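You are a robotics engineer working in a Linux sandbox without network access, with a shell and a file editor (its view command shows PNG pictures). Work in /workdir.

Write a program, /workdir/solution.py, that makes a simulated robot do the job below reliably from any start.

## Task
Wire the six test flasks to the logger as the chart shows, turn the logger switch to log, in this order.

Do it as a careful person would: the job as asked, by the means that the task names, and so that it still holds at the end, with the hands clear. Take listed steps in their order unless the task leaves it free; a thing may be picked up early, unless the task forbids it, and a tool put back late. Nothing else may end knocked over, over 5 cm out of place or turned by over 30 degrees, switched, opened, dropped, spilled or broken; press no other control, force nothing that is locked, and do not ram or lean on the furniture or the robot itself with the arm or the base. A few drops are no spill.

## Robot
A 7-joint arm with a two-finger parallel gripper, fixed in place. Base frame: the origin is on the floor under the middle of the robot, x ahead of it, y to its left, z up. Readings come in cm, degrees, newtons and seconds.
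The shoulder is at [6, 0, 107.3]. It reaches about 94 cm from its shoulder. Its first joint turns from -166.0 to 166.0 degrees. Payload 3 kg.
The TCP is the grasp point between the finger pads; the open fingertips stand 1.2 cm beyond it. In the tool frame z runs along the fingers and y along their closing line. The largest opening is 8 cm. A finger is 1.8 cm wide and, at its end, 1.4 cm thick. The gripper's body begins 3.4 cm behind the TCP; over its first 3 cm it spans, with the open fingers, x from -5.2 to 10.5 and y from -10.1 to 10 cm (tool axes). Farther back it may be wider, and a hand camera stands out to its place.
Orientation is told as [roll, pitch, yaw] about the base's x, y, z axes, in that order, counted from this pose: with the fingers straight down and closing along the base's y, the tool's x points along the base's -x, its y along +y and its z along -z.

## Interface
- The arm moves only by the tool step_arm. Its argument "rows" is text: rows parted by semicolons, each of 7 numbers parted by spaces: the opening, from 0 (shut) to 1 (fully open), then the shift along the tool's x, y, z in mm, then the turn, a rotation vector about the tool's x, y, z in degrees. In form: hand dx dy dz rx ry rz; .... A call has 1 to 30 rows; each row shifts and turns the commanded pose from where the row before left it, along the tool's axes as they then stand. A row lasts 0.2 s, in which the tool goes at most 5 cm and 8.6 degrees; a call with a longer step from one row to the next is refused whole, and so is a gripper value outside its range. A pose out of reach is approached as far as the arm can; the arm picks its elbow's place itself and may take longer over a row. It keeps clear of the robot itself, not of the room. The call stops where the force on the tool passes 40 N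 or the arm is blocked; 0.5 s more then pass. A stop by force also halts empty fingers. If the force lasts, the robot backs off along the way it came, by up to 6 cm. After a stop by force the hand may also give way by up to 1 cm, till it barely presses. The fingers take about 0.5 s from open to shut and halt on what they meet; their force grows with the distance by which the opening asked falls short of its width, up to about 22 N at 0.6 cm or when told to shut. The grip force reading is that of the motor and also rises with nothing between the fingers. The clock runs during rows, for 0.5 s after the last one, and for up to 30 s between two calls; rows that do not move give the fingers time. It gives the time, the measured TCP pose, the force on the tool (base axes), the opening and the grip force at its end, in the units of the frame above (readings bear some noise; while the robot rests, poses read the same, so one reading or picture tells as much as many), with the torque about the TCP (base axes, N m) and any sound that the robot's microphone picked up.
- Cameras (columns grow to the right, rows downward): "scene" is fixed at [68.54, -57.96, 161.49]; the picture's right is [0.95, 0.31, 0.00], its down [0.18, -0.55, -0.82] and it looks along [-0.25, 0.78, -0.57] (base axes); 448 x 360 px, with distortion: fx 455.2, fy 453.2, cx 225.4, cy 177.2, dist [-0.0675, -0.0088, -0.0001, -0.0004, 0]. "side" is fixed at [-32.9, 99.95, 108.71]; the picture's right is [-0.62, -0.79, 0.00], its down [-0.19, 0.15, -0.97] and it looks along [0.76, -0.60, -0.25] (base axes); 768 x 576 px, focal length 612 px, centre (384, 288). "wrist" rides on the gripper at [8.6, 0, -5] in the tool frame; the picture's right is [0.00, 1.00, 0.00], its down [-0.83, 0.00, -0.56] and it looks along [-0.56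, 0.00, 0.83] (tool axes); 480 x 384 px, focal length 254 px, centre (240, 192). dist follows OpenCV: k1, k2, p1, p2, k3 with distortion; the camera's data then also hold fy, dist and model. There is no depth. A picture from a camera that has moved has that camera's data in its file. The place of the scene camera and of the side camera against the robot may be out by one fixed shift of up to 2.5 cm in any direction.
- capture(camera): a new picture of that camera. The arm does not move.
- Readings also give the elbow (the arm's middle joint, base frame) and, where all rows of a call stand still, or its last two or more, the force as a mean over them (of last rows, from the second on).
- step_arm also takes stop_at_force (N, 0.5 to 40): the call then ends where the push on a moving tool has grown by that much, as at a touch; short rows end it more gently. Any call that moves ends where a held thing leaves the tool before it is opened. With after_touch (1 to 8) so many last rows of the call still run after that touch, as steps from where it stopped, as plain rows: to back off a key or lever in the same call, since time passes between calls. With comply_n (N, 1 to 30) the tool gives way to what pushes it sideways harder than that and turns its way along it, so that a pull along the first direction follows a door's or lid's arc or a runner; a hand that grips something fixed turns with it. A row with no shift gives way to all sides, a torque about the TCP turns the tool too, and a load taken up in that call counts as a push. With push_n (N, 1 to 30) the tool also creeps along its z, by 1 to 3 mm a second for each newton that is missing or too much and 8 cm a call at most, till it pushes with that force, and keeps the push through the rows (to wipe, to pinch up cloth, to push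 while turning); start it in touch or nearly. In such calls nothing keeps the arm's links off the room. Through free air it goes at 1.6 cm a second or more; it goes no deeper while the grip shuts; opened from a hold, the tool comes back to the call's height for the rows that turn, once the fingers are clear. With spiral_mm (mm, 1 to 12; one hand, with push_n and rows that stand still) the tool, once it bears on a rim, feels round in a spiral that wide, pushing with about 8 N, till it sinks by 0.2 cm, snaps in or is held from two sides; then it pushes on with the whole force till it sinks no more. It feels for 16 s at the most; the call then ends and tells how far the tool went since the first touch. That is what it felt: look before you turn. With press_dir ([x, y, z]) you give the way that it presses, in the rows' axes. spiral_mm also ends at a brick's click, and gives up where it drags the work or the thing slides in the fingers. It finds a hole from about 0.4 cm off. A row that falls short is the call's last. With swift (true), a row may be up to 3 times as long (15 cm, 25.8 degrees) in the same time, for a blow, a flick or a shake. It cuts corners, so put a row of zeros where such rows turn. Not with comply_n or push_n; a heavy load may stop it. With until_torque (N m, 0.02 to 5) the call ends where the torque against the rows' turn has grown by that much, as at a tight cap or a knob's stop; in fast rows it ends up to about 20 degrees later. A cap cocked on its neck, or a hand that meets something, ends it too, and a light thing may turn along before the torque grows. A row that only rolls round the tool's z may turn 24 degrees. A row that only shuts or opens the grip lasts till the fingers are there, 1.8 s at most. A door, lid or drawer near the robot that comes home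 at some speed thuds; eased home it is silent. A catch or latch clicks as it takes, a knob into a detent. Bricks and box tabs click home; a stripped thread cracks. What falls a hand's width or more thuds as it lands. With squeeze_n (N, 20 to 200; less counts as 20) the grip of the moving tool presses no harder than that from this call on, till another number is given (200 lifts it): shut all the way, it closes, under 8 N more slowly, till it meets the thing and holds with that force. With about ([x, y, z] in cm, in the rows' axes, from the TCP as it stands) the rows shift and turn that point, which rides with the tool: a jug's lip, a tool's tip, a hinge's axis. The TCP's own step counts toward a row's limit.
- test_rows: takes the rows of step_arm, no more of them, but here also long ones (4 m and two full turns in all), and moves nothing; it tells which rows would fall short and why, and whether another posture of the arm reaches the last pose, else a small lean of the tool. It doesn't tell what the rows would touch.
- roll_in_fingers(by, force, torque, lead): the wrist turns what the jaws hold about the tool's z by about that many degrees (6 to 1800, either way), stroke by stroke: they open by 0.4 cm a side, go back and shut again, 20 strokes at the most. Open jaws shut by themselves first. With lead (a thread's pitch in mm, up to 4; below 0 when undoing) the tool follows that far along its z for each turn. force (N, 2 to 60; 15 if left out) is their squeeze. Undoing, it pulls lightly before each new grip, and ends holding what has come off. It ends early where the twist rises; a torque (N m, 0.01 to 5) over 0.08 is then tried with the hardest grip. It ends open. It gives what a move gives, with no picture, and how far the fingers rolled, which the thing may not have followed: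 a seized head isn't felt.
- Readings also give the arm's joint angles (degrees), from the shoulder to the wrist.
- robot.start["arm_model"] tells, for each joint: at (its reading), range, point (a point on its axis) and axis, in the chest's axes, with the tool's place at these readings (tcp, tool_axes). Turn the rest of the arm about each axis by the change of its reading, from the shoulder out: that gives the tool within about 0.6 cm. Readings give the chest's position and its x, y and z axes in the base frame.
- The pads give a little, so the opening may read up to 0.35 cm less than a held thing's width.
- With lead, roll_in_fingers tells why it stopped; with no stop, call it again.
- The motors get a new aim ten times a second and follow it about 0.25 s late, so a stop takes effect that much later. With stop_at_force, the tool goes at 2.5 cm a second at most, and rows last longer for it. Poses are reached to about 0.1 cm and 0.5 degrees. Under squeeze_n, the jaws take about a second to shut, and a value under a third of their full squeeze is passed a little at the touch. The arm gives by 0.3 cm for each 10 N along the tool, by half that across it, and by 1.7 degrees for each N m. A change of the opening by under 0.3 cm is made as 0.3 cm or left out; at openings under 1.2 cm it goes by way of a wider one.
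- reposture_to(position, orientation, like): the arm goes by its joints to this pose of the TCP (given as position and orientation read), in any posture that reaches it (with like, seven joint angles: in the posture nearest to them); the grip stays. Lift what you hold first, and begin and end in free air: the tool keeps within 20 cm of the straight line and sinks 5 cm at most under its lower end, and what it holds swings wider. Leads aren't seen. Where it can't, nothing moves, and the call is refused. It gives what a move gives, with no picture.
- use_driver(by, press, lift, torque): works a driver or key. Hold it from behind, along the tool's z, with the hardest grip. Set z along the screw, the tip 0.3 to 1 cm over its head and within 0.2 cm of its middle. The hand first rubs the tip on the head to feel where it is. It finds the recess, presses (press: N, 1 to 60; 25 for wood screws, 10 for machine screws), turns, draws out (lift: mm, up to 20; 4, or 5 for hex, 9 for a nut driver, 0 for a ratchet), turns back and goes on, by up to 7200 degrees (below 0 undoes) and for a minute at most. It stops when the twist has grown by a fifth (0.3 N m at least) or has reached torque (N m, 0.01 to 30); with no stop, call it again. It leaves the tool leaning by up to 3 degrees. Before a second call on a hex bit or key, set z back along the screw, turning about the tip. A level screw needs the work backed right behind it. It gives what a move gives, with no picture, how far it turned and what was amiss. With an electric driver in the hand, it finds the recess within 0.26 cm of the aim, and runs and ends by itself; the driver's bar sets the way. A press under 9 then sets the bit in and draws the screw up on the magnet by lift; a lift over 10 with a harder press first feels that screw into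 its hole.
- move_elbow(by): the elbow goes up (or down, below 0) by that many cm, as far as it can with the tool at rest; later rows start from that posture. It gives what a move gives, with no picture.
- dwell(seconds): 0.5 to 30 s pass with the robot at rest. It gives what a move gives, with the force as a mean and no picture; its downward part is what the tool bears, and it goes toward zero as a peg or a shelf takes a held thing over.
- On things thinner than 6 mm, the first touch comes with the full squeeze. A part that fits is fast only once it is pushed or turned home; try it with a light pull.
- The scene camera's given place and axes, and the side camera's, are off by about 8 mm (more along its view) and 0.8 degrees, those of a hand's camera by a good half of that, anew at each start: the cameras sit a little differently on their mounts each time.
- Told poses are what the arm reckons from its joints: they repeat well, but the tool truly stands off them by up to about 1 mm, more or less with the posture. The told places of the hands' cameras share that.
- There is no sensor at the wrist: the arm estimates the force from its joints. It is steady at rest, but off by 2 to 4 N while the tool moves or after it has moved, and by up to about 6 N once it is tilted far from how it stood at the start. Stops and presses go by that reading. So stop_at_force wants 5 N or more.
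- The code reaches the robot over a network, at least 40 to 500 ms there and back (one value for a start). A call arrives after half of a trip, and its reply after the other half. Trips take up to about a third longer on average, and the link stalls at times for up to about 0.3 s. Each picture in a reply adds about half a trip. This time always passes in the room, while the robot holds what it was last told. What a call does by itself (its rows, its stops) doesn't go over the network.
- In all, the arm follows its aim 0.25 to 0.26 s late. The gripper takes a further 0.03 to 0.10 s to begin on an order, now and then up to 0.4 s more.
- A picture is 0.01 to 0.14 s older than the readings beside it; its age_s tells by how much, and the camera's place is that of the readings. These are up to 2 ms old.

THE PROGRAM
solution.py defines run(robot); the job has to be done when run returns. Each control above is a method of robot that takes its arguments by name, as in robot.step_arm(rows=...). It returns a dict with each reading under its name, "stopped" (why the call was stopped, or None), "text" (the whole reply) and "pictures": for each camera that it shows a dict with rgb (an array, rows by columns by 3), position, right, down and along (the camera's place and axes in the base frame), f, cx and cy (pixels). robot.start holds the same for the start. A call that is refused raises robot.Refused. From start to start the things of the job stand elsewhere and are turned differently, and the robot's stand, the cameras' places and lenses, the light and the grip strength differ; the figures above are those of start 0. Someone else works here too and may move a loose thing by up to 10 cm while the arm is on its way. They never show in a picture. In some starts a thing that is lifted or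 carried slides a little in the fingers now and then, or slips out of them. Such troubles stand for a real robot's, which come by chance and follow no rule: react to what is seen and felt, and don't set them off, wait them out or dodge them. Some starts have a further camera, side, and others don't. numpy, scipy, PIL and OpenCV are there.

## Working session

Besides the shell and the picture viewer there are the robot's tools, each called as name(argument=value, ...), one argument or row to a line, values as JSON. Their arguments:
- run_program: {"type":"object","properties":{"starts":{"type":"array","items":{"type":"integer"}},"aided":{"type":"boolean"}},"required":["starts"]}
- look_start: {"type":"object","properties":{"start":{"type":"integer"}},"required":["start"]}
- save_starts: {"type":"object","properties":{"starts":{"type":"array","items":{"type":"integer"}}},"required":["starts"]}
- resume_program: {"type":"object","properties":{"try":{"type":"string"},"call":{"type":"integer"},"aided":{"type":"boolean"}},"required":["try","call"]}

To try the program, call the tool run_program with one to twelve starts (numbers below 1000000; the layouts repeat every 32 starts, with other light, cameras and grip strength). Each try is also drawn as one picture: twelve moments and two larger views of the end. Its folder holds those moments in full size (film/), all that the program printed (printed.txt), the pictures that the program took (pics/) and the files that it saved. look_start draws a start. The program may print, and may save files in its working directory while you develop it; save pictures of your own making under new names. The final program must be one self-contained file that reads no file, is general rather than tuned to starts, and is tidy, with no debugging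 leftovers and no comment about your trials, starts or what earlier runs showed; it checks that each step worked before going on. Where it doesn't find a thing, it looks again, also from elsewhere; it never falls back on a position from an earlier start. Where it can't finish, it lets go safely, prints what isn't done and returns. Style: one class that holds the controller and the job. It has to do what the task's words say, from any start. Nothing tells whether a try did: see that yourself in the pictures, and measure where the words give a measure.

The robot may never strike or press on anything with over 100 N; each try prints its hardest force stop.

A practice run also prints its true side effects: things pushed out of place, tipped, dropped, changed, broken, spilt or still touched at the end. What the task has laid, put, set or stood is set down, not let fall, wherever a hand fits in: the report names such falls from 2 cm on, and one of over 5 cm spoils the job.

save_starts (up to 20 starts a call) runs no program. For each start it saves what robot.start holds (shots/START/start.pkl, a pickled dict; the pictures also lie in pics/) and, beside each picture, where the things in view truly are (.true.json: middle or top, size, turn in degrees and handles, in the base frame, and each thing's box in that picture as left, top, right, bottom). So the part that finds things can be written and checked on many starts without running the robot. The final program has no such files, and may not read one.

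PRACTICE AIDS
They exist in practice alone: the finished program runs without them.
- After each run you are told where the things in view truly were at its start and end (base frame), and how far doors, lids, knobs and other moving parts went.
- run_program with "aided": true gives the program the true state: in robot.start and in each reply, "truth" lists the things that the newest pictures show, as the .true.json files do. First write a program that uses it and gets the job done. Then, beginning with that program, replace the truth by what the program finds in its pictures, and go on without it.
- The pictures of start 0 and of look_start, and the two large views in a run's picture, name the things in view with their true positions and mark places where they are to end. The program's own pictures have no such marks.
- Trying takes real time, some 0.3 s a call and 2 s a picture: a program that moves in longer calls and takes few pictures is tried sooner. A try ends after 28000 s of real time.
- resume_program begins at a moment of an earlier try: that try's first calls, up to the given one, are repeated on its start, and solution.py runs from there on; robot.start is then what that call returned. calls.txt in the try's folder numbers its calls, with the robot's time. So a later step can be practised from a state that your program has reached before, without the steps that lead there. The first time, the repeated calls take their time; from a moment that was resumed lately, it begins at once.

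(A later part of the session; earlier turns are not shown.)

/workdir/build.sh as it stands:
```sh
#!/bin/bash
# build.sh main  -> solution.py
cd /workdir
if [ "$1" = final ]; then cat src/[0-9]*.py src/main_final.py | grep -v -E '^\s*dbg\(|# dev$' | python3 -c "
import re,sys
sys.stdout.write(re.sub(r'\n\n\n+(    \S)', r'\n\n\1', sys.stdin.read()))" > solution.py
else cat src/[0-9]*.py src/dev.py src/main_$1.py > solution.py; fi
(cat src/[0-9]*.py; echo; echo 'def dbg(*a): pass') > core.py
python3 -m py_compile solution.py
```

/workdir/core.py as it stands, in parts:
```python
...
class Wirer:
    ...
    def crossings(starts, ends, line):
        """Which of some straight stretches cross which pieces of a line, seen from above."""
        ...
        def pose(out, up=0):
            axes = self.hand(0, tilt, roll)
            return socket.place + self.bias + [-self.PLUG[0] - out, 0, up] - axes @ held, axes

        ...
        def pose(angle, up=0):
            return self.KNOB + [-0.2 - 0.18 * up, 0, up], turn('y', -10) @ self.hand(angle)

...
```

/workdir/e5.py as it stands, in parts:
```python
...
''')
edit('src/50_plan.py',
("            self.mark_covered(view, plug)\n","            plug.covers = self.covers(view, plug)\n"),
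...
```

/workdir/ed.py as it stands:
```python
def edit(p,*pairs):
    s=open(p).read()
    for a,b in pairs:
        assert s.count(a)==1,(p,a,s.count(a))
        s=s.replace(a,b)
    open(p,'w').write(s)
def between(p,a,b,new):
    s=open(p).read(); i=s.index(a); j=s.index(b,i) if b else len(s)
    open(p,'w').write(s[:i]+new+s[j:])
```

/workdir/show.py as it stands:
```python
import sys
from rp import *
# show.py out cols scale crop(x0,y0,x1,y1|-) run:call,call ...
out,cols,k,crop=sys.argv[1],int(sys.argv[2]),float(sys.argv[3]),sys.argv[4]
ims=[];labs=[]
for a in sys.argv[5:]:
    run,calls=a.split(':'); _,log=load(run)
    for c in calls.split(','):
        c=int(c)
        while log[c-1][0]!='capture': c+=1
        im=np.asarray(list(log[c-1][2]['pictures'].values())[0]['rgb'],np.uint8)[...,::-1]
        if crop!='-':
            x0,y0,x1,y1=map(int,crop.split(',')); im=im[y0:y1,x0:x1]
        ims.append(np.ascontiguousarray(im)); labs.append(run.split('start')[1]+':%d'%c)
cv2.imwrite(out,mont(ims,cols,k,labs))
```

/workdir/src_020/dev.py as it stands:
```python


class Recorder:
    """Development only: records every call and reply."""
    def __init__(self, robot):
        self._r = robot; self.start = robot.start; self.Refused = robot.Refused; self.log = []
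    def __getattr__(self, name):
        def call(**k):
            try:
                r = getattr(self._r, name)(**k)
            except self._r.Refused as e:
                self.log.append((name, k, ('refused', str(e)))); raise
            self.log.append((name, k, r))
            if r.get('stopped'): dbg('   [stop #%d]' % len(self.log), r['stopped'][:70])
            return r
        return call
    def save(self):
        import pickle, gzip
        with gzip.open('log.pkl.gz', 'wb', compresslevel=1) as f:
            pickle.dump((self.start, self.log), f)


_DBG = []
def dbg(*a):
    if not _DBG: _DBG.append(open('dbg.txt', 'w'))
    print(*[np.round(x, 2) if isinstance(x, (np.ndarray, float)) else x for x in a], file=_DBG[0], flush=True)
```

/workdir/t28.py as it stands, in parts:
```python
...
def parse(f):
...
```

```bash
cd /workdir && sed -n 800,1100p solution.py
```

```text
        for plug in view.plugs:
            plug.cable = self.trace(view, plug.colour, self.along(plug.pose, -2.6), [plug.pose[3] + 180])
        for plug in view.plugs:
            plug.covers = self.covers(view, plug)
        return view

    @staticmethod
    def along(pose, ahead, aside=0):
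        """A point ahead of a lying plug's middle, or of a point of a cable."""
        return pose[:3] + turn('z', pose[3]) @ [ahead, aside, 0]

    def foreign(self, view, colour, points):
        """How much of other leads than one a picture shows at some points."""
        return sample(view.leads - view.colour[colour], self.project(view, points))

    @staticmethod
    def way(tilt, ahead, aside=0, opening=2.4, flipped=False):
        """A way to take a plug: the hand's tilt, where the TCP is from the plug's middle, how far the
        fingers open, and whether the hand faces the plug's tail."""
        return SimpleNamespace(tilt=tilt, ahead=ahead, aside=aside, opening=opening, flipped=flipped)

    def grip_pose(self, pose, grip):
        """The tool pose that takes a plug in a given way."""
        place = pose[:3] + self.plug_axes(pose) @ [grip.ahead, grip.aside, 0.8]
        place[2] = max(place[2], self.GRIP_Z)
        return place, self.hand(pose[3] + 180 * grip.flipped, grip.tilt + pose[4])

    def awkwardness(self, place, axes):
        """A cost for a tool pose that is close to the rig, far from the shoulder or turned too far round."""
        yaw = np.degrees(np.arctan2(-axes[0, 1], axes[1, 1]))
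        return self.UNSAFE * max(ramp(self.headroom(place, axes, 16), 0.8, 0.15) ** 2,
                                 ramp(self.stretch(place, axes), self.REACH, self.REACH + 2.5) ** 2,
                                 not self.least_yaw(place) <= yaw < self.MOST_YAW + 1)

    def roll_for(self, socket, tilt):
        """The least roll of the hand that brings a socket well within reach, and the stretch left."""
        for roll in np.array([0, 8, 15]) * np.sign(socket.place[1]):
            stretch = self.stretch(socket.place + [-1.2, 0, 1.2], self.hand(0, tilt, roll))
            if stretch < self.REACH - 1:
                break
        return roll, stretch

    def crowding(self, view, plug, centre, axes, opening):
        """A cost for other plugs that lie where the open fingers are to come down."""
        cost, shape = 0, grid(np.linspace(-2.2, 1.5, 10), [-0.65, 0, 0.65], [0])
        for other in view.plugs:
            if other is not plug:
                body = other.pose[:3] + shape @ turn('z', other.pose[3]).T
                x, y, _ = np.abs((body - centre) @ axes).T
                cost += 1.5 * ramp(np.maximum(x - 0.9, y - opening / 2 - 1.4).min(), 0.3, -0.4)
        return cost

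    def clutter(self, view, plug, grip):
        """How much of other leads lies over a plug, between it and the fingers, or under the fingers."""
        axes, inner = turn('z', plug.pose[3]), grip.opening / 2
        centre = self.along(plug.pose, grip.ahead + 0.25, grip.aside) * [1, 1, 0]
        top = plug.pose[:3] + grid(np.linspace(-2.5, 2.5, 21), [-0.4, 0, 0.4], [0.7]) @ axes.T
        cost = 6 * self.foreign(view, plug.colour, top).mean()
        for weight, asides, heights in ((2, np.linspace(0.75, inner + 0.2, 4), [0.6, 1.6, 3]),
                                        (1, np.linspace(inner, inner + 1.4, 7), [0.6, 1.6])):
            zone = centre + grid(np.linspace(-1.1, 1.1, 9), np.r_[asides, -asides], heights) @ axes.T
            cost += weight * self.foreign(view, plug.colour, zone).mean()
        return cost + self.crowding(view, plug, centre, axes, grip.opening)

    def misses(self, colour, place, within):
        """How often the fingers have failed to get a lead near a place."""
        return sum(colour == missed and np.linalg.norm(where - place[:3]) < within for missed, where in self.missed)

    def best_grip(self, view, plug, socket=None):
        """The way to take a plug that best keeps clear of everything else and reaches its socket. One
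        that is only to be moved may be taken from either end."""
        grips = []
        for tilt, ahead, flipped in product((12, 20, 24), (-0.5, -0.1, -0.9, -1.2), {False, socket is None}):
            cost = self.awkwardness(*self.grip_pose(plug.pose, self.way(tilt, ahead, flipped=flipped)))
            cost += 0.008 * (tilt - 12) + 0.15 * abs(ahead + 0.5)
            cost += 0.4 * max(ramp(abs(plug.pose[3]), 60, 160), flipped)
            if socket:
                cost += 0.3 * ramp(self.roll_for(socket, tilt)[1], self.REACH - 2, self.REACH + 1)
            for opening, aside in ((2.4, 0), (2.0, 0), (2.2, -0.2), (2.2, 0.2)):
                grip = self.way(tilt, ahead, aside, opening, flipped)
                grip.cost = cost + 0.2 * (2.4 - opening + abs(aside)) + self.clutter(view, plug, grip)
                grips.append(grip)
        grip = min(grips, key=lambda grip: grip.cost)
        grip.cost += 1.2 * self.misses(plug.colour, plug.pose, 1)
        return grip

    @staticmethod
    def pinned(plug):
        """A cost for other leads that cross over a plug's cable and would be lifted with it."""
        behind = 0.5 * np.arange(len(plug.cable))
        return (list(plug.covers.values()) * np.interp(behind, [3, 7, 20, 30], [0.8, 0.35, 0.15, 0])).max()

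    def tangling(self, view, plug, behind, places):
        """How surely a plug that is held so far behind its middle and taken to some places hooks its
        cable round a lead that lies over it."""
        first, costs = max(round(2 * (behind - 2.6)), 0), np.zeros(len(places))
        for other in view.plugs:
            if other.colour != plug.colour:
                crossed = self.crossings(plug.cable[first], places - [behind, 0, 0], np.r_[[other.pose[:3]], other.cable])
                costs += plug.covers[other.colour][first:first + 40].max() * crossed.any(1)
        return costs

    @staticmethod
    def hoisting(cable, socket, upper, covered=1):
        """How surely a plug is left hanging because its cable, the upper one, covers a cable that is lifted
        to a socket."""
        gaps, nearest = cKDTree(upper[:, :2]).query(cable[:, :2])
        behind = np.r_[0, np.linalg.norm(np.diff(upper, axis=0), axis=1).cumsum()][nearest]
        lifted = ramp(0.5 * np.arange(len(cable)) / socket.place[2], 3, 1.5) * socket.place[2] / 15
        return (covered * ramp(gaps, 0.8, 0.5) * lifted * ramp(behind, 22, 12)).max()

    @staticmethod
    def trail(plug, tail, drop):
        """Where a plug's cable is likely to lie once its tail is at some place, so high above the bench:
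        straight back at first, then straight to the first point of it that is not pulled along."""
        back = 2 + min(drop, 4)
        bend = tail[:2] - [back, 0]
        needed = back + 0.5 * drop + np.linalg.norm(plug.cable[:, :2] - bend, axis=1)
        enough = np.r_[0.5 * np.arange(len(needed) - 1) >= needed[:-1], True]
        return np.r_[np.linspace(tail[:2] + [3, 0], bend, 16), np.linspace(bend, plug.cable[enough.argmax(), :2], 60)]

    @staticmethod
    def burial(trail, places):
        """How surely a cable on some trail comes to lie on plugs at some places."""
        return ramp(cKDTree(trail).query(places[..., :2])[0], 3.2, 1.4)

    def walled_in(self, plug, socket):
        """Whether a plug in a socket would keep the hand from a loose plug."""
        def room():
            return max(self.headroom(*self.grip_pose(plug.pose, self.way(tilt, -1.0)), 16) for tilt in (12, 24))

        before, socket.filled = room(), True
        after, socket.filled = room(), False
        return after < min(0.6, before - 0.1)

    def assess(self, view, socket):
        """What it would take to fill a socket now, and which other plug would suffer most. None if no
        plug of its colour is in the picture."""
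        own = [plug for plug in view.plugs if plug.colour == socket.colour]
        if not own:
            return None
        plug = min(own, key=lambda plug: np.linalg.norm(plug.pose[:2] - socket.place[:2]))
        option = SimpleNamespace(socket=socket, plug=plug, grip=self.best_grip(view, plug, socket), harm=0, victim=None,
                                 trail=self.trail(plug, socket.place - [4.1, 0, 0], socket.place[2]))
        option.trouble = option.grip.cost + self.pinned(plug)
        others = [other for other in view.plugs if other.colour != plug.colour]
        harms = [self.burial(option.trail, other.pose) + self.walled_in(other, socket)
                 + 1.5 * self.hoisting(plug.cable, socket, other.cable, plug.covers[other.colour])
                 for other in others]
        if others:
            option.harm, option.victim = sum(harms), others[np.argmax(harms)]
        option.delay = (0.1 * socket.tries - 0.01 * plug.pose[0] + 0.005 * abs(socket.place[1])
                        + 0.1 * max(abs(plug.pose[1] - socket.place[1]) - 24, 0))
        return option

    def best_pinch(self, view, plug):
        """Where best to take a plug's cable: near the plug, clear of other leads and beyond those
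        that cross it. None if there is no such place."""
        cable, covered, pinches = plug.cable, np.max(list(plug.covers.values()), 0), []
        for k in np.flatnonzero(self.open_bench(view, cable - [1.5, 0, 0]) & self.open_bench(view, cable)):
            if not 3 <= k < min(len(cable) - 2, 32):
                continue
            ahead = cable[k - 2] - cable[k + 2]
            heading = np.degrees(np.arctan2(ahead[1], ahead[0]))
            flipped = heading < self.least_yaw(cable[k])
            yaw = min(heading + 180 * flipped, self.MOST_YAW)
            axes = turn('z', yaw)
            fingers = cable[k] + grid(np.linspace(-1.2, 1.2, 9), np.linspace(-2.2, 2.2, 15), [0]) @ axes.T
            own = sample(view.colour[plug.colour], self.project(view, cable[k - 2:k + 3])).mean()
            cost = (0.02 * k + 8 * self.foreign(view, plug.colour, fingers).mean() + 2 * (1 - own)
                    + 0.5 * covered[k:k + 12].max() + self.crowding(view, plug, cable[k], axes, self.PINCH_OPENING)
                    + self.misses(plug.colour, cable[k], 2))
            for tilt in (0, 15):
                place = np.r_[cable[k, :2], self.PINCH_Z]
                pinches.append(SimpleNamespace(
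                    pose=np.r_[cable[k], yaw], tilt=tilt, behind=2.6 + 0.5 * k, flipped=flipped,
                    cost=cost + 0.005 * tilt + self.awkwardness(place, self.hand(yaw, tilt))))
        return min((pinch for pinch in pinches if pinch.cost < self.UNSAFE), key=lambda pinch: pinch.cost, default=None)

    def anchors(self, colour):
        """Where a lead is plugged in."""
        return [socket.place for socket in self.sockets if socket.filled and socket.colour == colour]

    def parking_place(self, view, plug, rivals, behind=0, farthest=-10):
        """A free place for a plug that is held so far behind its middle, clear of the other leads and
        of the trails that its rivals are going to take, and not beyond a lead that hangs from a socket."""
        xs, ys = np.arange(self.EDGE, 0, 0.25), np.arange(-50, 50, 0.25)
        cells = grid(xs, ys, [self.CABLE]).reshape(len(xs), len(ys), 3)
        taken = (self.foreign(view, plug.colour, cells) > 0.4) | ~self.inside(view, self.project(view, cells))
        obstacles = cKDTree(np.r_[cells[taken][:, :2], plug.cable[30:, :2]])
        places = grid(range(-21, farthest + 1), np.round(plug.pose[1]) + np.arange(-14, 15), [self.PLUG[2]])
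        room = obstacles.query(places[:, None, :2] + [[-2.5, 0], [-1, 0], [0.5, 0], [2.5, 0]])[0].min(1)
        shifts = np.linalg.norm(places - plug.pose[:3], axis=1)
        costs = (2 * ramp(room, 3.2, 0.5) + 0.03 * shifts + ramp(shifts, 5, 2) + ramp(np.abs(places[:, 1]), 40, 43)
                 + 0.3 * np.maximum(self.EDGE + 2 + behind - places[:, 0], 0)
                 + 1.5 * self.tangling(view, plug, behind, places))
        for rival in rivals:
            costs += 1.5 * ramp(cKDTree(rival.trail).query(places[:, :2])[0], 5, 1.5)
        for socket in self.sockets:
            if socket.filled and socket.colour != plug.colour:
                hanging = socket.place - grid([0, 10 + socket.place[2] / 2], [0], [0])
                costs += 0.1 * socket.place[2] * self.crossings(plug.pose[:3], places, hanging)[:, 0]
        for anchor in self.anchors(plug.colour):
            spans = np.linalg.norm(np.r_[plug.pose[None, :3], places] - anchor, axis=1)
            costs += 0.3 * np.maximum(spans[1:] - max(spans[0] + 2, 24), 0)
        others = np.array([other.pose for other in view.plugs if other is not plug]).reshape(-1, 6)
        best = np.argsort(costs)[:120]
        for k in best:
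            trail = self.trail(plug, places[k] - [2.6, 0, 0], 0)
            costs[k] += (self.burial(trail, others).sum() + self.awkwardness(places[k] + [0, 0, 1.2], self.hand(0, 20))
                         + 0.6 * sum(self.hoisting(rival.plug.cable, rival.socket, trail) for rival in rivals))
        return places[best[costs[best].argmin()]]

    def loose_end(self, view, socket):
        """A stand-in for a plug that does not show: the end of its cable as far as that can be followed."""
        cells = grid(np.arange(self.EDGE, 0, 0.3), np.arange(-54, 54, 0.3), [self.CABLE])
        own = cv2.GaussianBlur(view.colour[socket.colour], (0, 0), 2)
        found = sample(own, self.project(view, cells)) * self.open_bench(view, cells)
        cable = cells[[found.argmax()]]
        for _ in range(2):
            cable = self.trace(view, socket.colour, cable[-1], np.arange(0, 360, 15), 70)
        fixed = self.anchors(socket.colour)
        gaps = np.linalg.norm(cable[[0, -1]] - (fixed[0] if fixed else socket.place), axis=1)
        if (gaps[0] < gaps[1]) == bool(fixed):
            cable = cable[::-1]
        end = SimpleNamespace(colour=socket.colour, pose=np.r_[cable[0], 0, 0, 0], cable=cable)
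        end.covers = self.covers(view, end)
        return end

    # ---------------------------------------------------------------- handling plugs

    def hover(self, place, axes, opening):
        """Goes to just above a pose on the bench and gives the picture from there, or None if stopped."""
        self.opening = opening
        high, low = ((place - back * axes[:, 2], axes) for back in (15, 5))
        if self.move(high) and self.move(low, step=2, settle=True):
            return self.paint(self.look())
        return None

    def seize(self, place, axes, width):
        """Lowers the open fingers to a pose and shuts them. Tells whether they hold a thing of some width."""
        opening = self.opening
        self.move((place - 3.5 * axes[:, 2], axes), step=2)
        self.move((place, axes), step=0.5, stop_at_force=8, settle=True)
        if self.tool()[0][2] < place[2] + 0.35 and abs(self.grip(0) - width) < 0.2:
            return True
        self.grip(opening)
        return False

    def pick(self, plug, grip):
        """Takes a plug from the bench, drawing it back first if another lead is at its pin. Gives its
        middle in tool axes, or None if it was not got."""
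        pose, view = plug.pose, self.hover(*self.grip_pose(plug.pose, grip), grip.opening)
        close = view and self.read_plug([view], plug.colour, pose, [0.8, 0.8, 0, 12, 0, 0])
        if close and abs(wrap(close.pose[3] - pose[3])) < 30:
            ahead, aside, _ = (close.pose[:3] - pose[:3]) @ turn('z', pose[3])
            yaw = pose[3] + wrap(close.pose[3] - pose[3]) / 2
            pose = np.r_[self.along(pose, np.clip(ahead, -0.3, 0.3), aside), yaw, pose[4:]]
        still_there = view and self.coverage(view, plug.colour, pose) > 0.4
        if still_there and self.seize(*self.grip_pose(pose, grip), self.GRIPPED):
            place, axes = self.tool()
            beside_pin = pose[:3] + grid(np.linspace(1.7, 3.2, 6), [-0.6, 0.6], [0.4]) @ self.plug_axes(pose).T
            if self.foreign(view, plug.colour, beside_pin).max() > 0.6:
                self.shift(self.along(pose, -2.5) - pose[:3] + [0, 0, 0.3], step=0.8)
            return (pose[:3] - place) @ axes * [1, 0, 1]
        self.missed.append((plug.colour, plug.pose[:3]))
        self.doubt = plug
        return None

    def pick_cable(self, plug, pinch):
        """Takes a cable from the bench. Tells whether it was got."""
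        axes = self.hand(pinch.pose[3], pinch.tilt)
        view = self.hover(np.r_[pinch.pose[:2], self.PINCH_Z], axes, self.PINCH_OPENING)
        if view:
            asides = np.arange(-2, 2.01, 0.1)
            points = np.array([[self.along(pinch.pose, ahead, aside) for ahead in (-0.5, 0, 0.5)] for aside in asides])
            found = ndimage.gaussian_filter1d(sample(view.colour[plug.colour], self.project(view, points)).mean(1), 1.5)
            best = np.argmax(found - 0.1 * np.abs(asides))
            if found[best] > 0.3 and self.seize(np.r_[points[best, 1, :2], self.PINCH_Z], axes, self.PINCHED):
                return True
        self.missed.append((plug.colour, pinch.pose[:3]))
        self.doubt = plug
        return False

    def release(self):
        """Opens the fingers and draws them clear."""
        self.aim = self.measured()
        self.grip(min(self.reading['grip_width'] + 1, 8))
        place, axes = self.tool()
        self.move((place - 3 * axes[:, 2], axes), step=1.5)

    def drag(self, *poses):
        """Moves low among the leads. Where one of them holds the hand back, it gives way and ends there."""
        start = self.tool()[0]
        if not self.move(*poses, step=1.5, swing=6, stop_at_force=10):
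            back = (start - self.tool()[0]) * [1, 1, 0]
            self.shift(back * min(2.5 / (np.linalg.norm(back) + 0.1), 1), step=0.5)

    def put_down(self, spot, tilt, yaw=0):
        """Lays the held plug on the bench at a spot. A hand that is to turn round does so far from the rig."""
        here, held = self.tool()
```

```bash
cd /workdir && sed -n 1100,1383p solution.py
```

```text
        here, held = self.tool()
        self.drag((np.r_[min(here[0] - 1, -17 if yaw else -8), here[1], max(here[2], 7)], held),
                  (np.r_[spot[:2] + [1, 0], 7], self.hand(yaw, tilt)))
        place, axes = self.tool()
        self.move((np.r_[place[:2] - [1, 0], self.GRIP_Z + 0.1], axes), step=0.5, stop_at_force=8)
        self.release()

    def relocate(self, view, plug, rivals, by_cable=False):
        """Moves a plug to a free place, by its body or else by its cable. Tells whether it was tried."""
        grip, pinch = None if by_cable else self.best_grip(view, plug), self.best_pinch(view, plug)
        if grip and grip.cost + self.pinned(plug) < (0.3 + pinch.cost if pinch else self.UNSAFE):
            spot = self.parking_place(view, plug, rivals, farthest=-18 if grip.flipped else -10)
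            yaw = min(wrap(plug.pose[3] + 180) + 150, self.MOST_YAW) if grip.flipped else 0
            if self.pick(plug, grip) is not None:
                self.put_down(spot + [grip.ahead, 0, 0], grip.tilt, yaw)
        elif pinch:
            spot = self.parking_place(view, plug, rivals, pinch.behind)
            if self.pick_cable(plug, pinch):
                self.tow(plug, pinch, spot)
        else:
            return False
        self.moves[plug.colour] += 1
        self.detours += 1
        return True

    def tow(self, plug, pinch, spot):
        """Draws a plug along behind its held cable: first out the way the cable runs, then to a spot, but
        never so far as to tug at the lead's other end."""
        here, held = self.tool()
        axes, height = self.hand(self.MOST_YAW * pinch.flipped), self.PINCH_Z + 1.6
        out = here + 4 * (1 if pinch.flipped else -1) * turn('z', pinch.pose[3])[:, 0]
        end = np.clip(spot[0] - pinch.behind, self.EDGE + 1.5, -16)
        way = np.array([here[:2], [np.clip(out[0], self.EDGE, here[0]), out[1]],
                        [min(end + 5, -15), spot[1]], [end, spot[1]]])
        for anchor in self.anchors(plug.colour):
            tail = anchor[:2] - [4.1, 0]
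            length = 0.85 * (0.5 * len(plug.cable) + 2.6 - pinch.behind + np.linalg.norm(plug.cable[-1, :2] - tail))
            spans = np.linalg.norm(way - tail, axis=1, keepdims=True)
            way = tail + (way - tail) * np.minimum(max(length, spans[0, 0]) / spans, 1)
        self.drag(*zip(np.c_[way, [height, height, height, self.PINCH_Z + 0.4]], (held, held, axes, axes)))
        self.release()

    def push(self, home, axes):
        """Pushes the held plug to where the tool has it home. A pin that meets the rim feels for the hole,
        and one that binds is pushed harder. The snap comes a little short of home, so a last push follows
        it. Tells whether the plug was heard to snap in."""
        self.heard.clear()
        self.move((home + [0.9, 0, 0], axes), step=0.2, stop_at_force=20)
        if 'snap' not in self.heard and self.reading['grip_width'] > 1 and self.tool()[0][0] < home[0] - 0.8:
            self.send([(np.zeros(3), np.zeros(3))] * 5, push_n=20, spiral_mm=4, press_dir=axes[0].tolist())
            self.aim = self.measured()
        if 'snap' not in self.heard and self.reading['grip_width'] > 1 and self.tool()[0][0] > home[0] - 0.8:
            self.shift([-0.3, 0, 0], settle=True)
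            self.shift([1.8, 0, 0], step=0.2, stop_at_force=30)
        if 'snap' in self.heard:
            self.aim = self.measured()
            self.shift([0.7, 0, 0], step=0.15, stop_at_force=14)
        return 'snap' in self.heard

    def plug_in(self, socket, held, tilt):
        """Carries the held plug to a socket, sees how it sits in the fingers and pushes it home. Tells
        whether that worked. On the way up it draws back with its pin dipped, to shed any lead that has
        come to lie on that. Where the hole has drawn the tool aside, later plugs aim there too."""
        def pose(out, up=0):
            axes = self.hand(0, tilt, roll)
            return socket.place + self.bias + [-self.PLUG[0] - out, 0, up] - axes @ held, axes

        roll = self.roll_for(socket, tilt)[0]
        here, axes = self.tool()
        lifted, (over, level) = here - 5 * axes[:, 2], pose(4, 3)
        rise = ramp(socket.place[2], 5, 14)
        back = np.r_[min(lifted[0], -10 - 7 * rise), (lifted[1] + over[1]) / 2, over[2]]
        self.move((lifted, axes), (back, self.hand(0, tilt - 25 * rise, roll)), (over, level), step=3)
        for _ in range(3):
            if not self.move(pose(3.2), step=1.5, settle=True) or abs(self.reading['grip_width'] - self.GRIPPED) > 0.25:
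                return False
            place, axes = self.tool()
            believed = np.r_[place + axes @ (held * [1, 0, 1]), 0, 0, roll]
            seen = self.fit_held(self.look(), believed)
            held, tilt = (seen[:3] - place) @ axes * [1, 0.5, 1], tilt - seen[4]
            if not -3 < tilt < 30 or self.headroom(*pose(0)) < -0.2:
                return False
            self.move(pose(2.0), step=1, settle=True)
            if self.push(*pose(0)):
                self.bias += np.clip(self.tool()[0] - pose(0)[0], -0.12, 0.12) * [0, 0.6, 0.4]
                return True
            self.shift([-2, 0, 0], step=0.5)
        return False

    # ---------------------------------------------------------------- the job

    def fill(self, socket, plug, grip):
        """Tries to put a plug into its socket; if that fails, the plug is laid down again."""
        socket.tries += 1
        self.detours = 0
        held = self.pick(plug, grip)
        if held is not None:
            socket.filled = grip.tilt < 30 and self.plug_in(socket, held, grip.tilt)
            lost = self.reading['grip_width'] < 0.15
            if socket.filled or lost:
                self.release()
            else:
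                self.put_down(np.r_[min(plug.pose[0], -11), plug.pose[1]], 12)
            if lost:
                self.inspect([socket])
        return True

    def catch(self, sockets, side):
        """Seeks a plug for one of some sockets that does not lie flat but hangs from other leads or leans
        on something, and tries to plug it in. Tells whether there was one."""
        self.opening, views = 8, []
        for aside in (0, 9, -9):
            self.travel((-10, np.clip(side, -32, 32) + aside, 25), self.hand(0, -8))
            views.append(self.paint(self.look()))
        for socket in sockets:
            plug = self.hanging_plug(views, socket.colour, side)
            raised = plug and (plug.pose[2] >= 1.1 or abs(plug.pose[4]) >= 12)
            if not raised or self.misses(plug.colour, plug.pose, 1) > 1:
                continue
            grips = [self.way(tilt, -0.5, opening=3) for tilt in range(10, 100, 6)]
            costs = [self.awkwardness(*self.grip_pose(plug.pose, grip)) + 0.01 * grip.tilt
                     + self.UNSAFE * (abs(grip.tilt + plug.pose[4]) > 38) for grip in grips]
            if min(costs) < self.UNSAFE:
                return self.fill(socket, plug, grips[np.argmin(costs)])
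        return False

    def steps(self, view, sockets):
        """What could be done towards filling some sockets, best first: plugging in, or moving a plug that
        is hard to get at or in the way. Each step tells whether it could be tried."""
        options, steps = list(filter(None, (self.assess(view, socket) for socket in sockets))), []
        for option in options:
            if option.grip.cost < self.UNSAFE:
                steps.append((option.delay + option.trouble + option.harm,
                              partial(self.fill, option.socket, option.plug, option.grip)))
            plug, effort = (option.victim, option.trouble) if option.harm > option.trouble else (option.plug, 0)
            effort += 0.65 + 0.6 * self.pinned(plug) + 0.2 * self.moves[plug.colour] + 0.1 * self.detours ** 2
            rivals = [other for other in options if other.plug is not plug]
            steps.append((option.delay + effort, partial(self.relocate, view, plug, rivals)))
        return [step for _, step in sorted(steps, key=lambda step: step[0])]

    def advance(self, sockets):
        """Tries one step towards filling some sockets, looking from one place after another till there is
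        one. A plug that has just been missed may be off the bench. Tells whether a step was found."""
        doubt, self.doubt = self.doubt, None
        if doubt and self.catch([socket for socket in sockets if socket.colour == doubt.colour], doubt.pose[1]):
            return True
        side, views = np.mean([socket.place[1] for socket in sockets]), []
        for place, tilt in sorted(self.LOOKOUTS, key=lambda lookout: (lookout[1], abs(lookout[0][1] - side))):
            views.append(self.survey(place, tilt))
            if any(step() for step in self.steps(views[-1], sockets)):
                return True
            if len(views) < 3 and self.catch(sockets, place[1]):
                return True
        ends = [(view, self.loose_end(view, socket)) for socket in sockets for view in views[:3]]
        ends.sort(key=lambda end: 20 * self.moves[end[1].colour] - len(end[1].cable))
        return any(self.relocate(view, end, [], by_cable=True) for view, end in ends)

    def standing_out(self, view, socket):
        """How far the plug in a socket stands out from its home, or None if no plug of the right colour shows."""
        outs = np.arange(-0.3, 1.8, 0.02)
        poses = np.c_[socket.place - grid(self.PLUG[0] + outs, [0], [0]), np.zeros((len(outs), 3))]
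        sleeve = self.edge_strengths(view, poses, 1.5)[:, :12].mean(1)
        best = sleeve.argmax()
        clear = sleeve[best] > (0.3 if socket.colour == 'white' else 0.15)
        return outs[best] if clear and self.coverage(view, socket.colour, poses[best]) > 0.5 else None

    def reseat(self, socket, out, afresh):
        """Takes hold of a plug that stands out of its socket and pushes it in. With afresh, it is first
        drawn right out and back, to free a lead that may be caught in front of it."""
        place = socket.place + [-2 - out, 0, self.GRIP_Z - self.PLUG[2]]
        axes = self.hand(0, 12, self.roll_for(socket, 12)[0])
        self.opening = 2.4
        if self.move((place - 12 * axes[:, 2], axes), step=2) and self.seize(place, axes, self.GRIPPED):
            if afresh and self.shift([-3, 0, 0], step=0.2):
                held = (socket.place - [self.PLUG[0] + out, 0, 0] - place) @ axes * [1, 0, 1]
                self.move((place + [-15, 0, 1], self.hand(0, -18)), step=2)
                if not self.plug_in(socket, held, 12):
                    self.put_down(np.r_[-14, socket.place[1]], 12)
                    return
            else:
                self.push(place + [out, 0, 0], axes)
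        self.release()

    def inspect(self, sockets):
        """Looks at some neighbouring sockets to learn which of them are filled. A plug that stands out
        farther than its neighbours is pushed home, or plugged in afresh if that does not help. Sockets that
        do not seem filled are looked at from other sides as well."""
        doubtful, pressed = sockets, []
        for aside in (0, 2, -4, 4):
            place = np.mean([socket.place for socket in sockets], 0) + [-5, aside, 10]
            self.opening = 8
            self.travel((-9, place[1], 24), self.hand(0, 5))
            self.move((place, self.hand()), settle=True)
            view = self.paint(self.look())
            outs = {socket.name: self.standing_out(view, socket) for socket in sockets}
            level = min(np.median([0.1, *(out for out in outs.values() if out is not None)]), 0.35)
            for socket in doubtful:
                out = outs[socket.name]
                socket.filled = out is not None and out < level + 0.16
                if out is not None and not socket.filled:
                    if pressed.count(socket.name) == 3:
                        raise RuntimeError(f'the plug in {socket.name} does not go home')
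                    self.reseat(socket, out - level, afresh=pressed.count(socket.name) == 1)
                    pressed.append(socket.name)
            doubtful = [socket for socket in doubtful if not socket.filled]
            if not doubtful:
                return

    def wire(self):
        """Fills the logger's sockets, then those of each rack of flasks, and checks them all."""
        groups = [[socket for socket in self.sockets if round(socket.place[1] / 30) == side] for side in (0, 1, -1)]
        for _ in range(3):
            for group in groups:
                for _ in range(8 + 2 * len(group)):
                    sockets = [socket for socket in group if not socket.filled]
                    if not sockets or not self.advance(sockets):
                        break
            for group in groups:
                self.inspect(group)
            if all(socket.filled for socket in self.sockets):
                return
        raise RuntimeError('not every plug could be put in')

    def knob_angle(self):
        """Where the white mark on the knob points: 0 is OFF and -90 is LOG."""
        self.opening = 8
        self.travel((2, 0, 23), self.hand())
        view, angles = self.look(), np.arange(-135, 46, 3)
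        lines = grid(np.linspace(0.3, 1.4, 7), [-0.22, 0, 0.22], [0]) @ turn('z', angles[:, None]).transpose(0, 2, 1)
        points = self.KNOB + grid(*[np.linspace(-0.3, 0.3, 13)] * 2, [0])[:, None, None] + lines
        grey = sample(view.grey, self.project(view, points)).reshape(-1, len(angles), 7, 3)
        ridge = (grey[..., 1] - grey[..., ::2].max(-1)).mean(-1).max(0)
        return angles[ridge.argmax()]

    def turn_knob(self, start):
        """Turns the knob clockwise from an angle to its stop. The hand leans away from the chart behind it."""
        def pose(angle, up=0):
            return self.KNOB + [-0.2 - 0.18 * up, 0, up], turn('y', -10) @ self.hand(angle)

        self.opening = 3
        self.move(pose(start, 10), pose(start, 3))
        self.move(pose(start), step=0.6, stop_at_force=8, settle=True)
        if 0.7 < self.grip(0) < 1.6:
            self.move(*map(pose, np.r_[np.arange(start - 6, -80, -6), np.arange(-80, -95, -1.5)]), until_torque=0.6)
        self.release()

    def switch_to_log(self):
        """Turns the knob till its mark is seen to point at LOG."""
        for attempt in range(4):
            angle = self.knob_angle()
            if abs(angle + 90) < 12:
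                return
            if attempt < 3:
                self.turn_knob(angle if angle < -10 else 0)
        raise RuntimeError('the switch did not turn')

    def let_go(self):
        """Lays down whatever the fingers hold."""
        if self.opening == 0:
            here = self.tool()[0]
            if here[0] < 0 and self.reading['grip_width'] > 0.15:
                self.put_down(np.r_[-14, here[1]], 12)
            else:
                self.release()

    def work(self):
        """Does the whole job and draws the hand clear."""
        try:
            self.sockets = self.read_chart(self.find_rig())
            self.wire()
            self.switch_to_log()
            print('All six flasks are wired and the logger is switched to LOG.')
        except (RuntimeError, self.robot.Refused) as trouble:
            left = [f'{socket.colour} plug in {socket.name}' for socket in self.sockets if not socket.filled]
            left = left if self.sockets else ['wiring']
            print(f'Stopped: {trouble}. Not done:', ', '.join(left + ['switch to LOG']))
        if self.sockets:
            with suppress(self.robot.Refused):
                self.let_go()
                self.travel((-15, 0, 28), self.hand())


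def run(robot):
    Wirer(robot).work()
```

```bash
cd /workdir && python3 - <<'E'
from ed import edit
edit('src/50_plan.py',("""                crossed = self.crossings(plug.cable[first], places - [behind, 0, 0], np.r_[[other.pose[:3]], other.cable])
""","""                lead = np.r_[[other.pose[:3]], other.cable]
                crossed = self.crossings(plug.cable[first], places - [behind, 0, 0], lead)
"""))
E
tail -c 100 src/10_motion.py | cat -A | tail -3; for f in src/[0-9]*.py; do echo $f $(tail -1 $f | wc -c) $(head -1 $f | wc -c); done; ls runs | tail -15; grep -n "" runs/025_start174/dbg.txt | sed -n 1,200p | cut -c1-200 | tail -50
```

```text
[]$
        if self.move(*way, (place, axes), settle=True):$
            self.straighten(place, axes)$
src/00_head.py 1 94
src/10_motion.py 41 78
src/20_camera.py 1 79
src/30_rig.py 1 87
src/35_chart.py 58 1
src/40_plugs.py 76 1
src/45_held.py 24 1
src/47_cables.py 22 1
src/50_plan.py 19 1
src/60_job.py 55 1
024_start170
024_start171
024_start173
025_start174
025_start175
025_start176
025_start177
025_start178
025_start179
025_start180
025_start181
025_start182
025_start183
025_start184
025_start197
151:  down [-0.04 -0.03 -0.05] [-1.1, 0.6, -0.8]
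152:  held score 0.25 #v
153:  held 204 [-0.04 -0.03 -0.02  1.73] 1.21 [ 32.  10.  -2. 141.  11.  18. -25.]
154:   [stop #206] stopped in row 15: the force on the tool changed by as much as was ask
155:  push [ 0.18 -0.04 -0.02] [-1.5, -2.3, -1.5] snap
156:   [stop #207] stopped in row 4: the force on the tool changed by as much as was aske
157:  again [ 0.17 -0.05 -0.02] [-1.5, -4.3, -1.1] None
158:survey 211 or(-13.9,-41.8,-5)0.67
159:    orange grip 0.00 pinned 0.00 harm 0.00 None delay 0.32 #v
160:-- orange flask F try 0 {'tilt': 12.0, 'ahead': -0.5, 'aside': 0.0, 'opening': 2.4, 'flipped': 0.0, 'cost': 0.0}
161:  hover 214 [ 0.15 -0.11 -1.07] 0.61
162:  down [ 0.04 -0.03  0.02] [0.8, 0.6, 0.3]
163:  held score 0.24 #v
164:  held 220 [ 0.13 -0.06 -0.1   8.27] 1.21 [ 45.  15. -23. 134.  27.  23. -45.]
165:   [stop #222] stopped in row 15: the force on the tool changed by as much as was ask
166:  push [-0.08 -0.05  0.02] [-0.9, 0.6, -3.2] None
167:   [stop #224] stopped in row 9: the force on the tool changed by as much as was aske
168:  HARDER [-0.08 -0.01  0.06] [-3.3, -0.4, -1.3] None
169:  held score 0.25 #v
170:  held 227 [ 0.08 -0.06 -0.04 -0.73] 1.21 [ 47.  17. -26. 129.  17.  33. -36.]
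171:   [stop #229] stopped in row 15: the force on the tool changed by as much as was ask
172:  push [-0.   -0.04  0.03] [-2.7, 0.3, -0.6] None
173:   [stop #231] stopped in row 6: the force on the tool changed by as much as was aske
174:  HARDER [-0.07 -0.02  0.04] [-3.8, 0.2, -0.9] None
175:  held score 0.25 #v
176:  held 234 [-0.02 -0.05 -0.   -0.65] 1.21 [ 46.  16. -25. 130.  16.  32. -36.]
177:   [stop #236] stopped in row 15: the force on the tool changed by as much as was ask
178:  push [ 0.02 -0.01  0.02] [-1.7, 0.4, -1.2] None
179:   [stop #238] stopped in row 8: the force on the tool changed by as much as was aske
180:  HARDER [ 0.01 -0.03  0.03] [-5.7, -4.0, 1.0] None
181:   [stop #241] stopped in row 11: the force on the tool changed by as much as was ask
182:survey 245 or(-13.2,-42.0,3)0.68
183:    orange grip 0.03 pinned 0.00 harm 0.00 None delay 0.42 #v
184:-- orange flask F try 1 {'tilt': 12.0, 'ahead': -0.5, 'aside': 0.0, 'opening': 2.4, 'flipped': 0.0, 'cost': 0.03}
185:  hover 248 [ 0.11 -0.09 -2.52] 0.62
186:  down [ 0.    0.03 -0.03] [-1.1, 1.2, 0.6]
187:  held score 0.25 #v
188:  held 254 [-0.03 -0.03  0.    3.05] 1.21 [ 44.  15. -22. 134.  26.  23. -45.]
189:   [stop #256] stopped in row 15: the force on the tool changed by as much as was ask
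190:  push [ 0.22 -0.01  0.08] [-1.9, -0.8, 0.9] snap
191:   [stop #257] stopped in row 4: the force on the tool changed by as much as was aske
192:  again [ 0.23 -0.02  0.09] [-1.3, -0.4, -0.1] None
193:    channel 2 out 0.14 sleeve 0.34 cover 1.00 #v
194:    channel 5 out 0.20 sleeve 0.39 cover 1.00 #v
195:    channel 3 out 0.14 sleeve 0.40 cover 1.00 #v
196:    channel 1 out 0.16 sleeve 0.24 cover 1.00 #v
197:    channel 6 out 0.16 sleeve 0.27 cover 1.00 #v
198:    channel 4 out 0.14 sleeve 0.42 cover 1.00 #v
199:inspect 262 
200:    flask A out 0.32 sleeve 0.35 cover 1.00 #v
```

```bash
cd /workdir && sed -i '1i\\' src/20_camera.py && head -3 src/20_camera.py && python3 show.py m.png 2 1.6 - 025_start174:220,227,234,254 && sed -n 200,230p runs/025_start174/dbg.txt
```

```text
    # ---------------------------------------------------------------- cameras

    flask A out 0.32 sleeve 0.35 cover 1.00 #v
    flask B out 0.38 sleeve 0.37 cover 1.00 #v
    flask C out 0.28 sleeve 0.21 cover 1.00 #v
inspect 265 
    flask F out -0.08 sleeve 0.40 cover 1.00 #v
    flask D out -0.08 sleeve 0.30 cover 1.00 #v
    flask E out -0.10 sleeve 0.41 cover 1.00 #v
inspect 268 
RESULT [] tries 13 moves 1
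knob at 270 0 100.93433
   [stop #274] stopped in row 23: the torque grew by the amount asked; the commanded 
knob click 1.17 [-2.7, 1.9, -1.7] [-0.24, -0.24, 0.32] [87.3, 34.6, -28.9, 114.3, 26.3, 29.1, 86.9]
knob at 278 -90 68.295975
```

View /workdir/m.png

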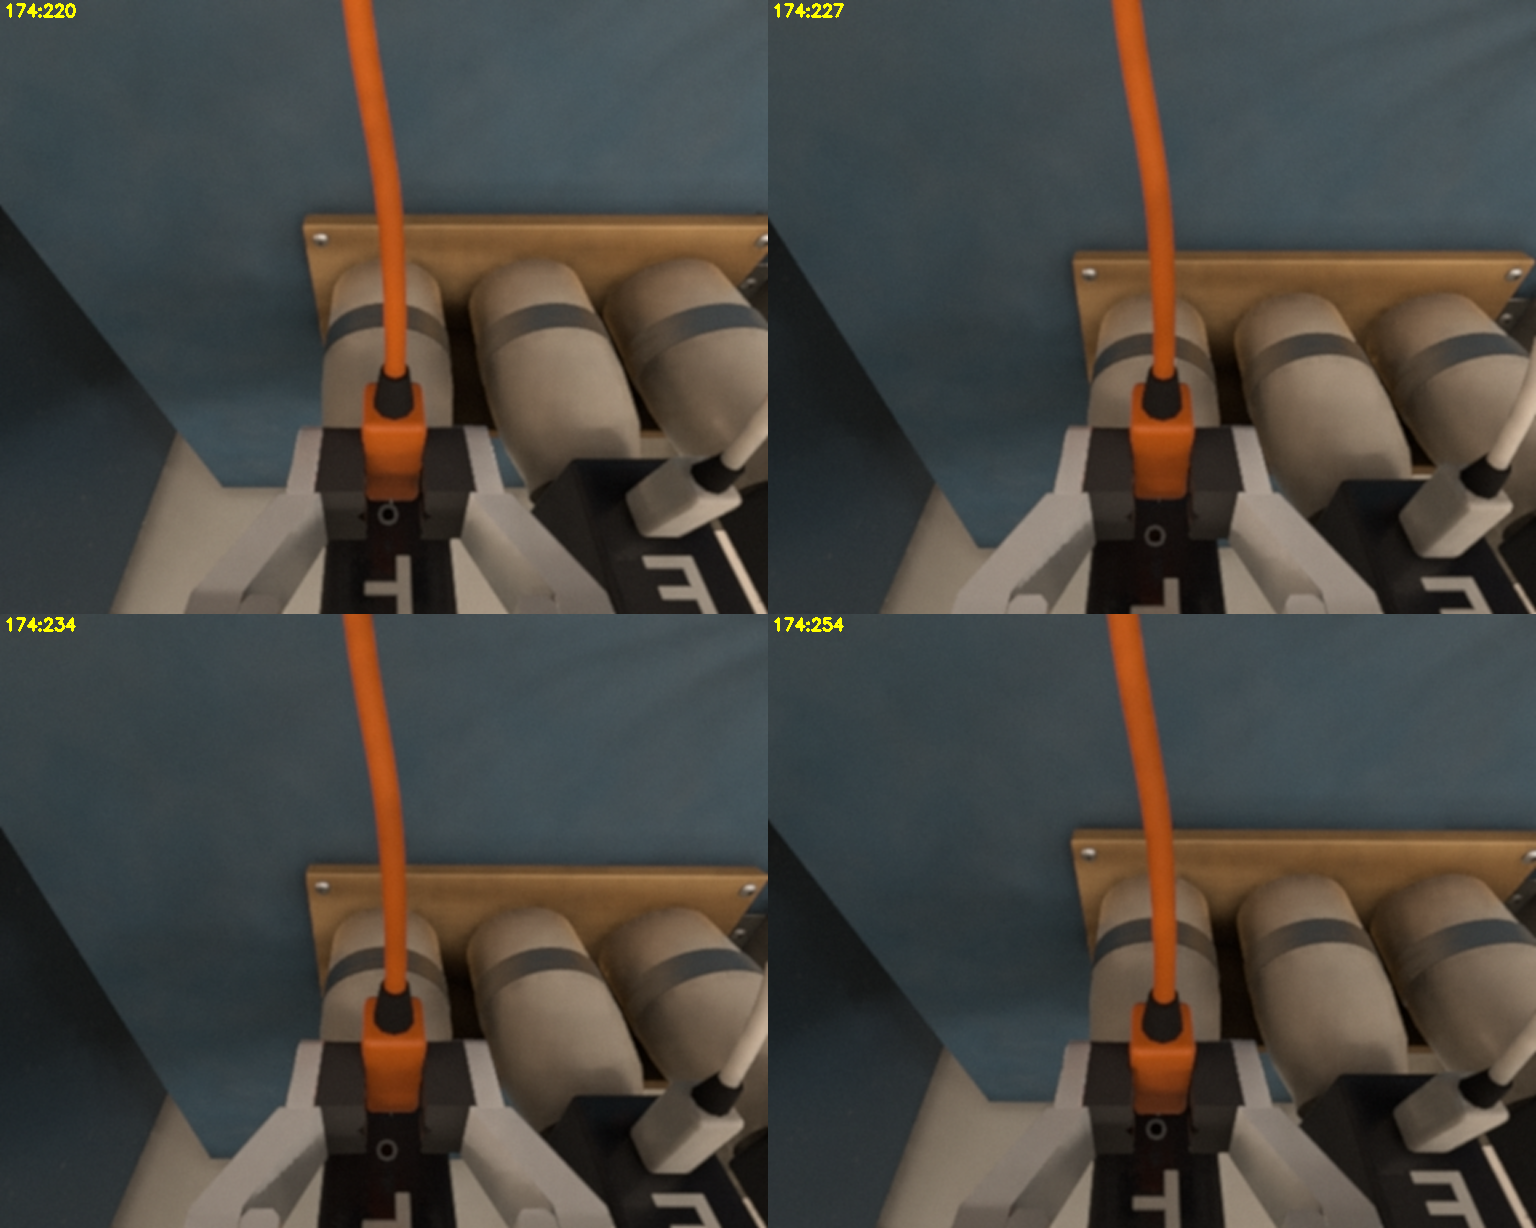

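```bash
cd /workdir && ./build.sh final && awk 'length>120{print FILENAME": "FNR": "length}' solution.py; python3 - <<'E'
import ast,re
src=open('solution.py').read()
t=ast.parse(src)
names=[n.name for n in ast.walk(t) if isinstance(n,ast.FunctionDef)]
for n in set(names):
    if len(re.findall(r'\b'+n+r'\b',src))<2: print('unused def',n)
for n in ast.walk(t):
    if isinstance(n,(ast.Import,ast.ImportFrom)):
        for a in n.names:
            nm=a.asname or a.name
            if len(re.findall(r'\b'+nm+r'\b',src))<2: print('unused import',nm)
cls=[n for n in t.body if isinstance(n,ast.ClassDef)][0]
for n in cls.body:
    if isinstance(n,ast.Assign):
        nm=n.targets[0].id
        if len(re.findall(r'\b'+nm+r'\b',src))<2: print('unused const',nm)
for f in ast.walk(t):
    if isinstance(f,ast.FunctionDef):
        st={x.id for x in ast.walk(f) if isinstance(x,ast.Name) and isinstance(x.ctx,ast.Store)}|{a.arg for a in f.args.args}
        ld={x.id for x in ast.walk(f) if isinstance(x,ast.Name) and isinstance(x.ctx,ast.Load)}
        u=st-ld-{'_','self'}
        if u: print(f.name,'unused',u)
print(re.findall(r'dbg|open\(|truth|pickle|# dev',src))
E
cp solution.py final_026.py
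```

```text
unused def run
unused def __init__
[]
```

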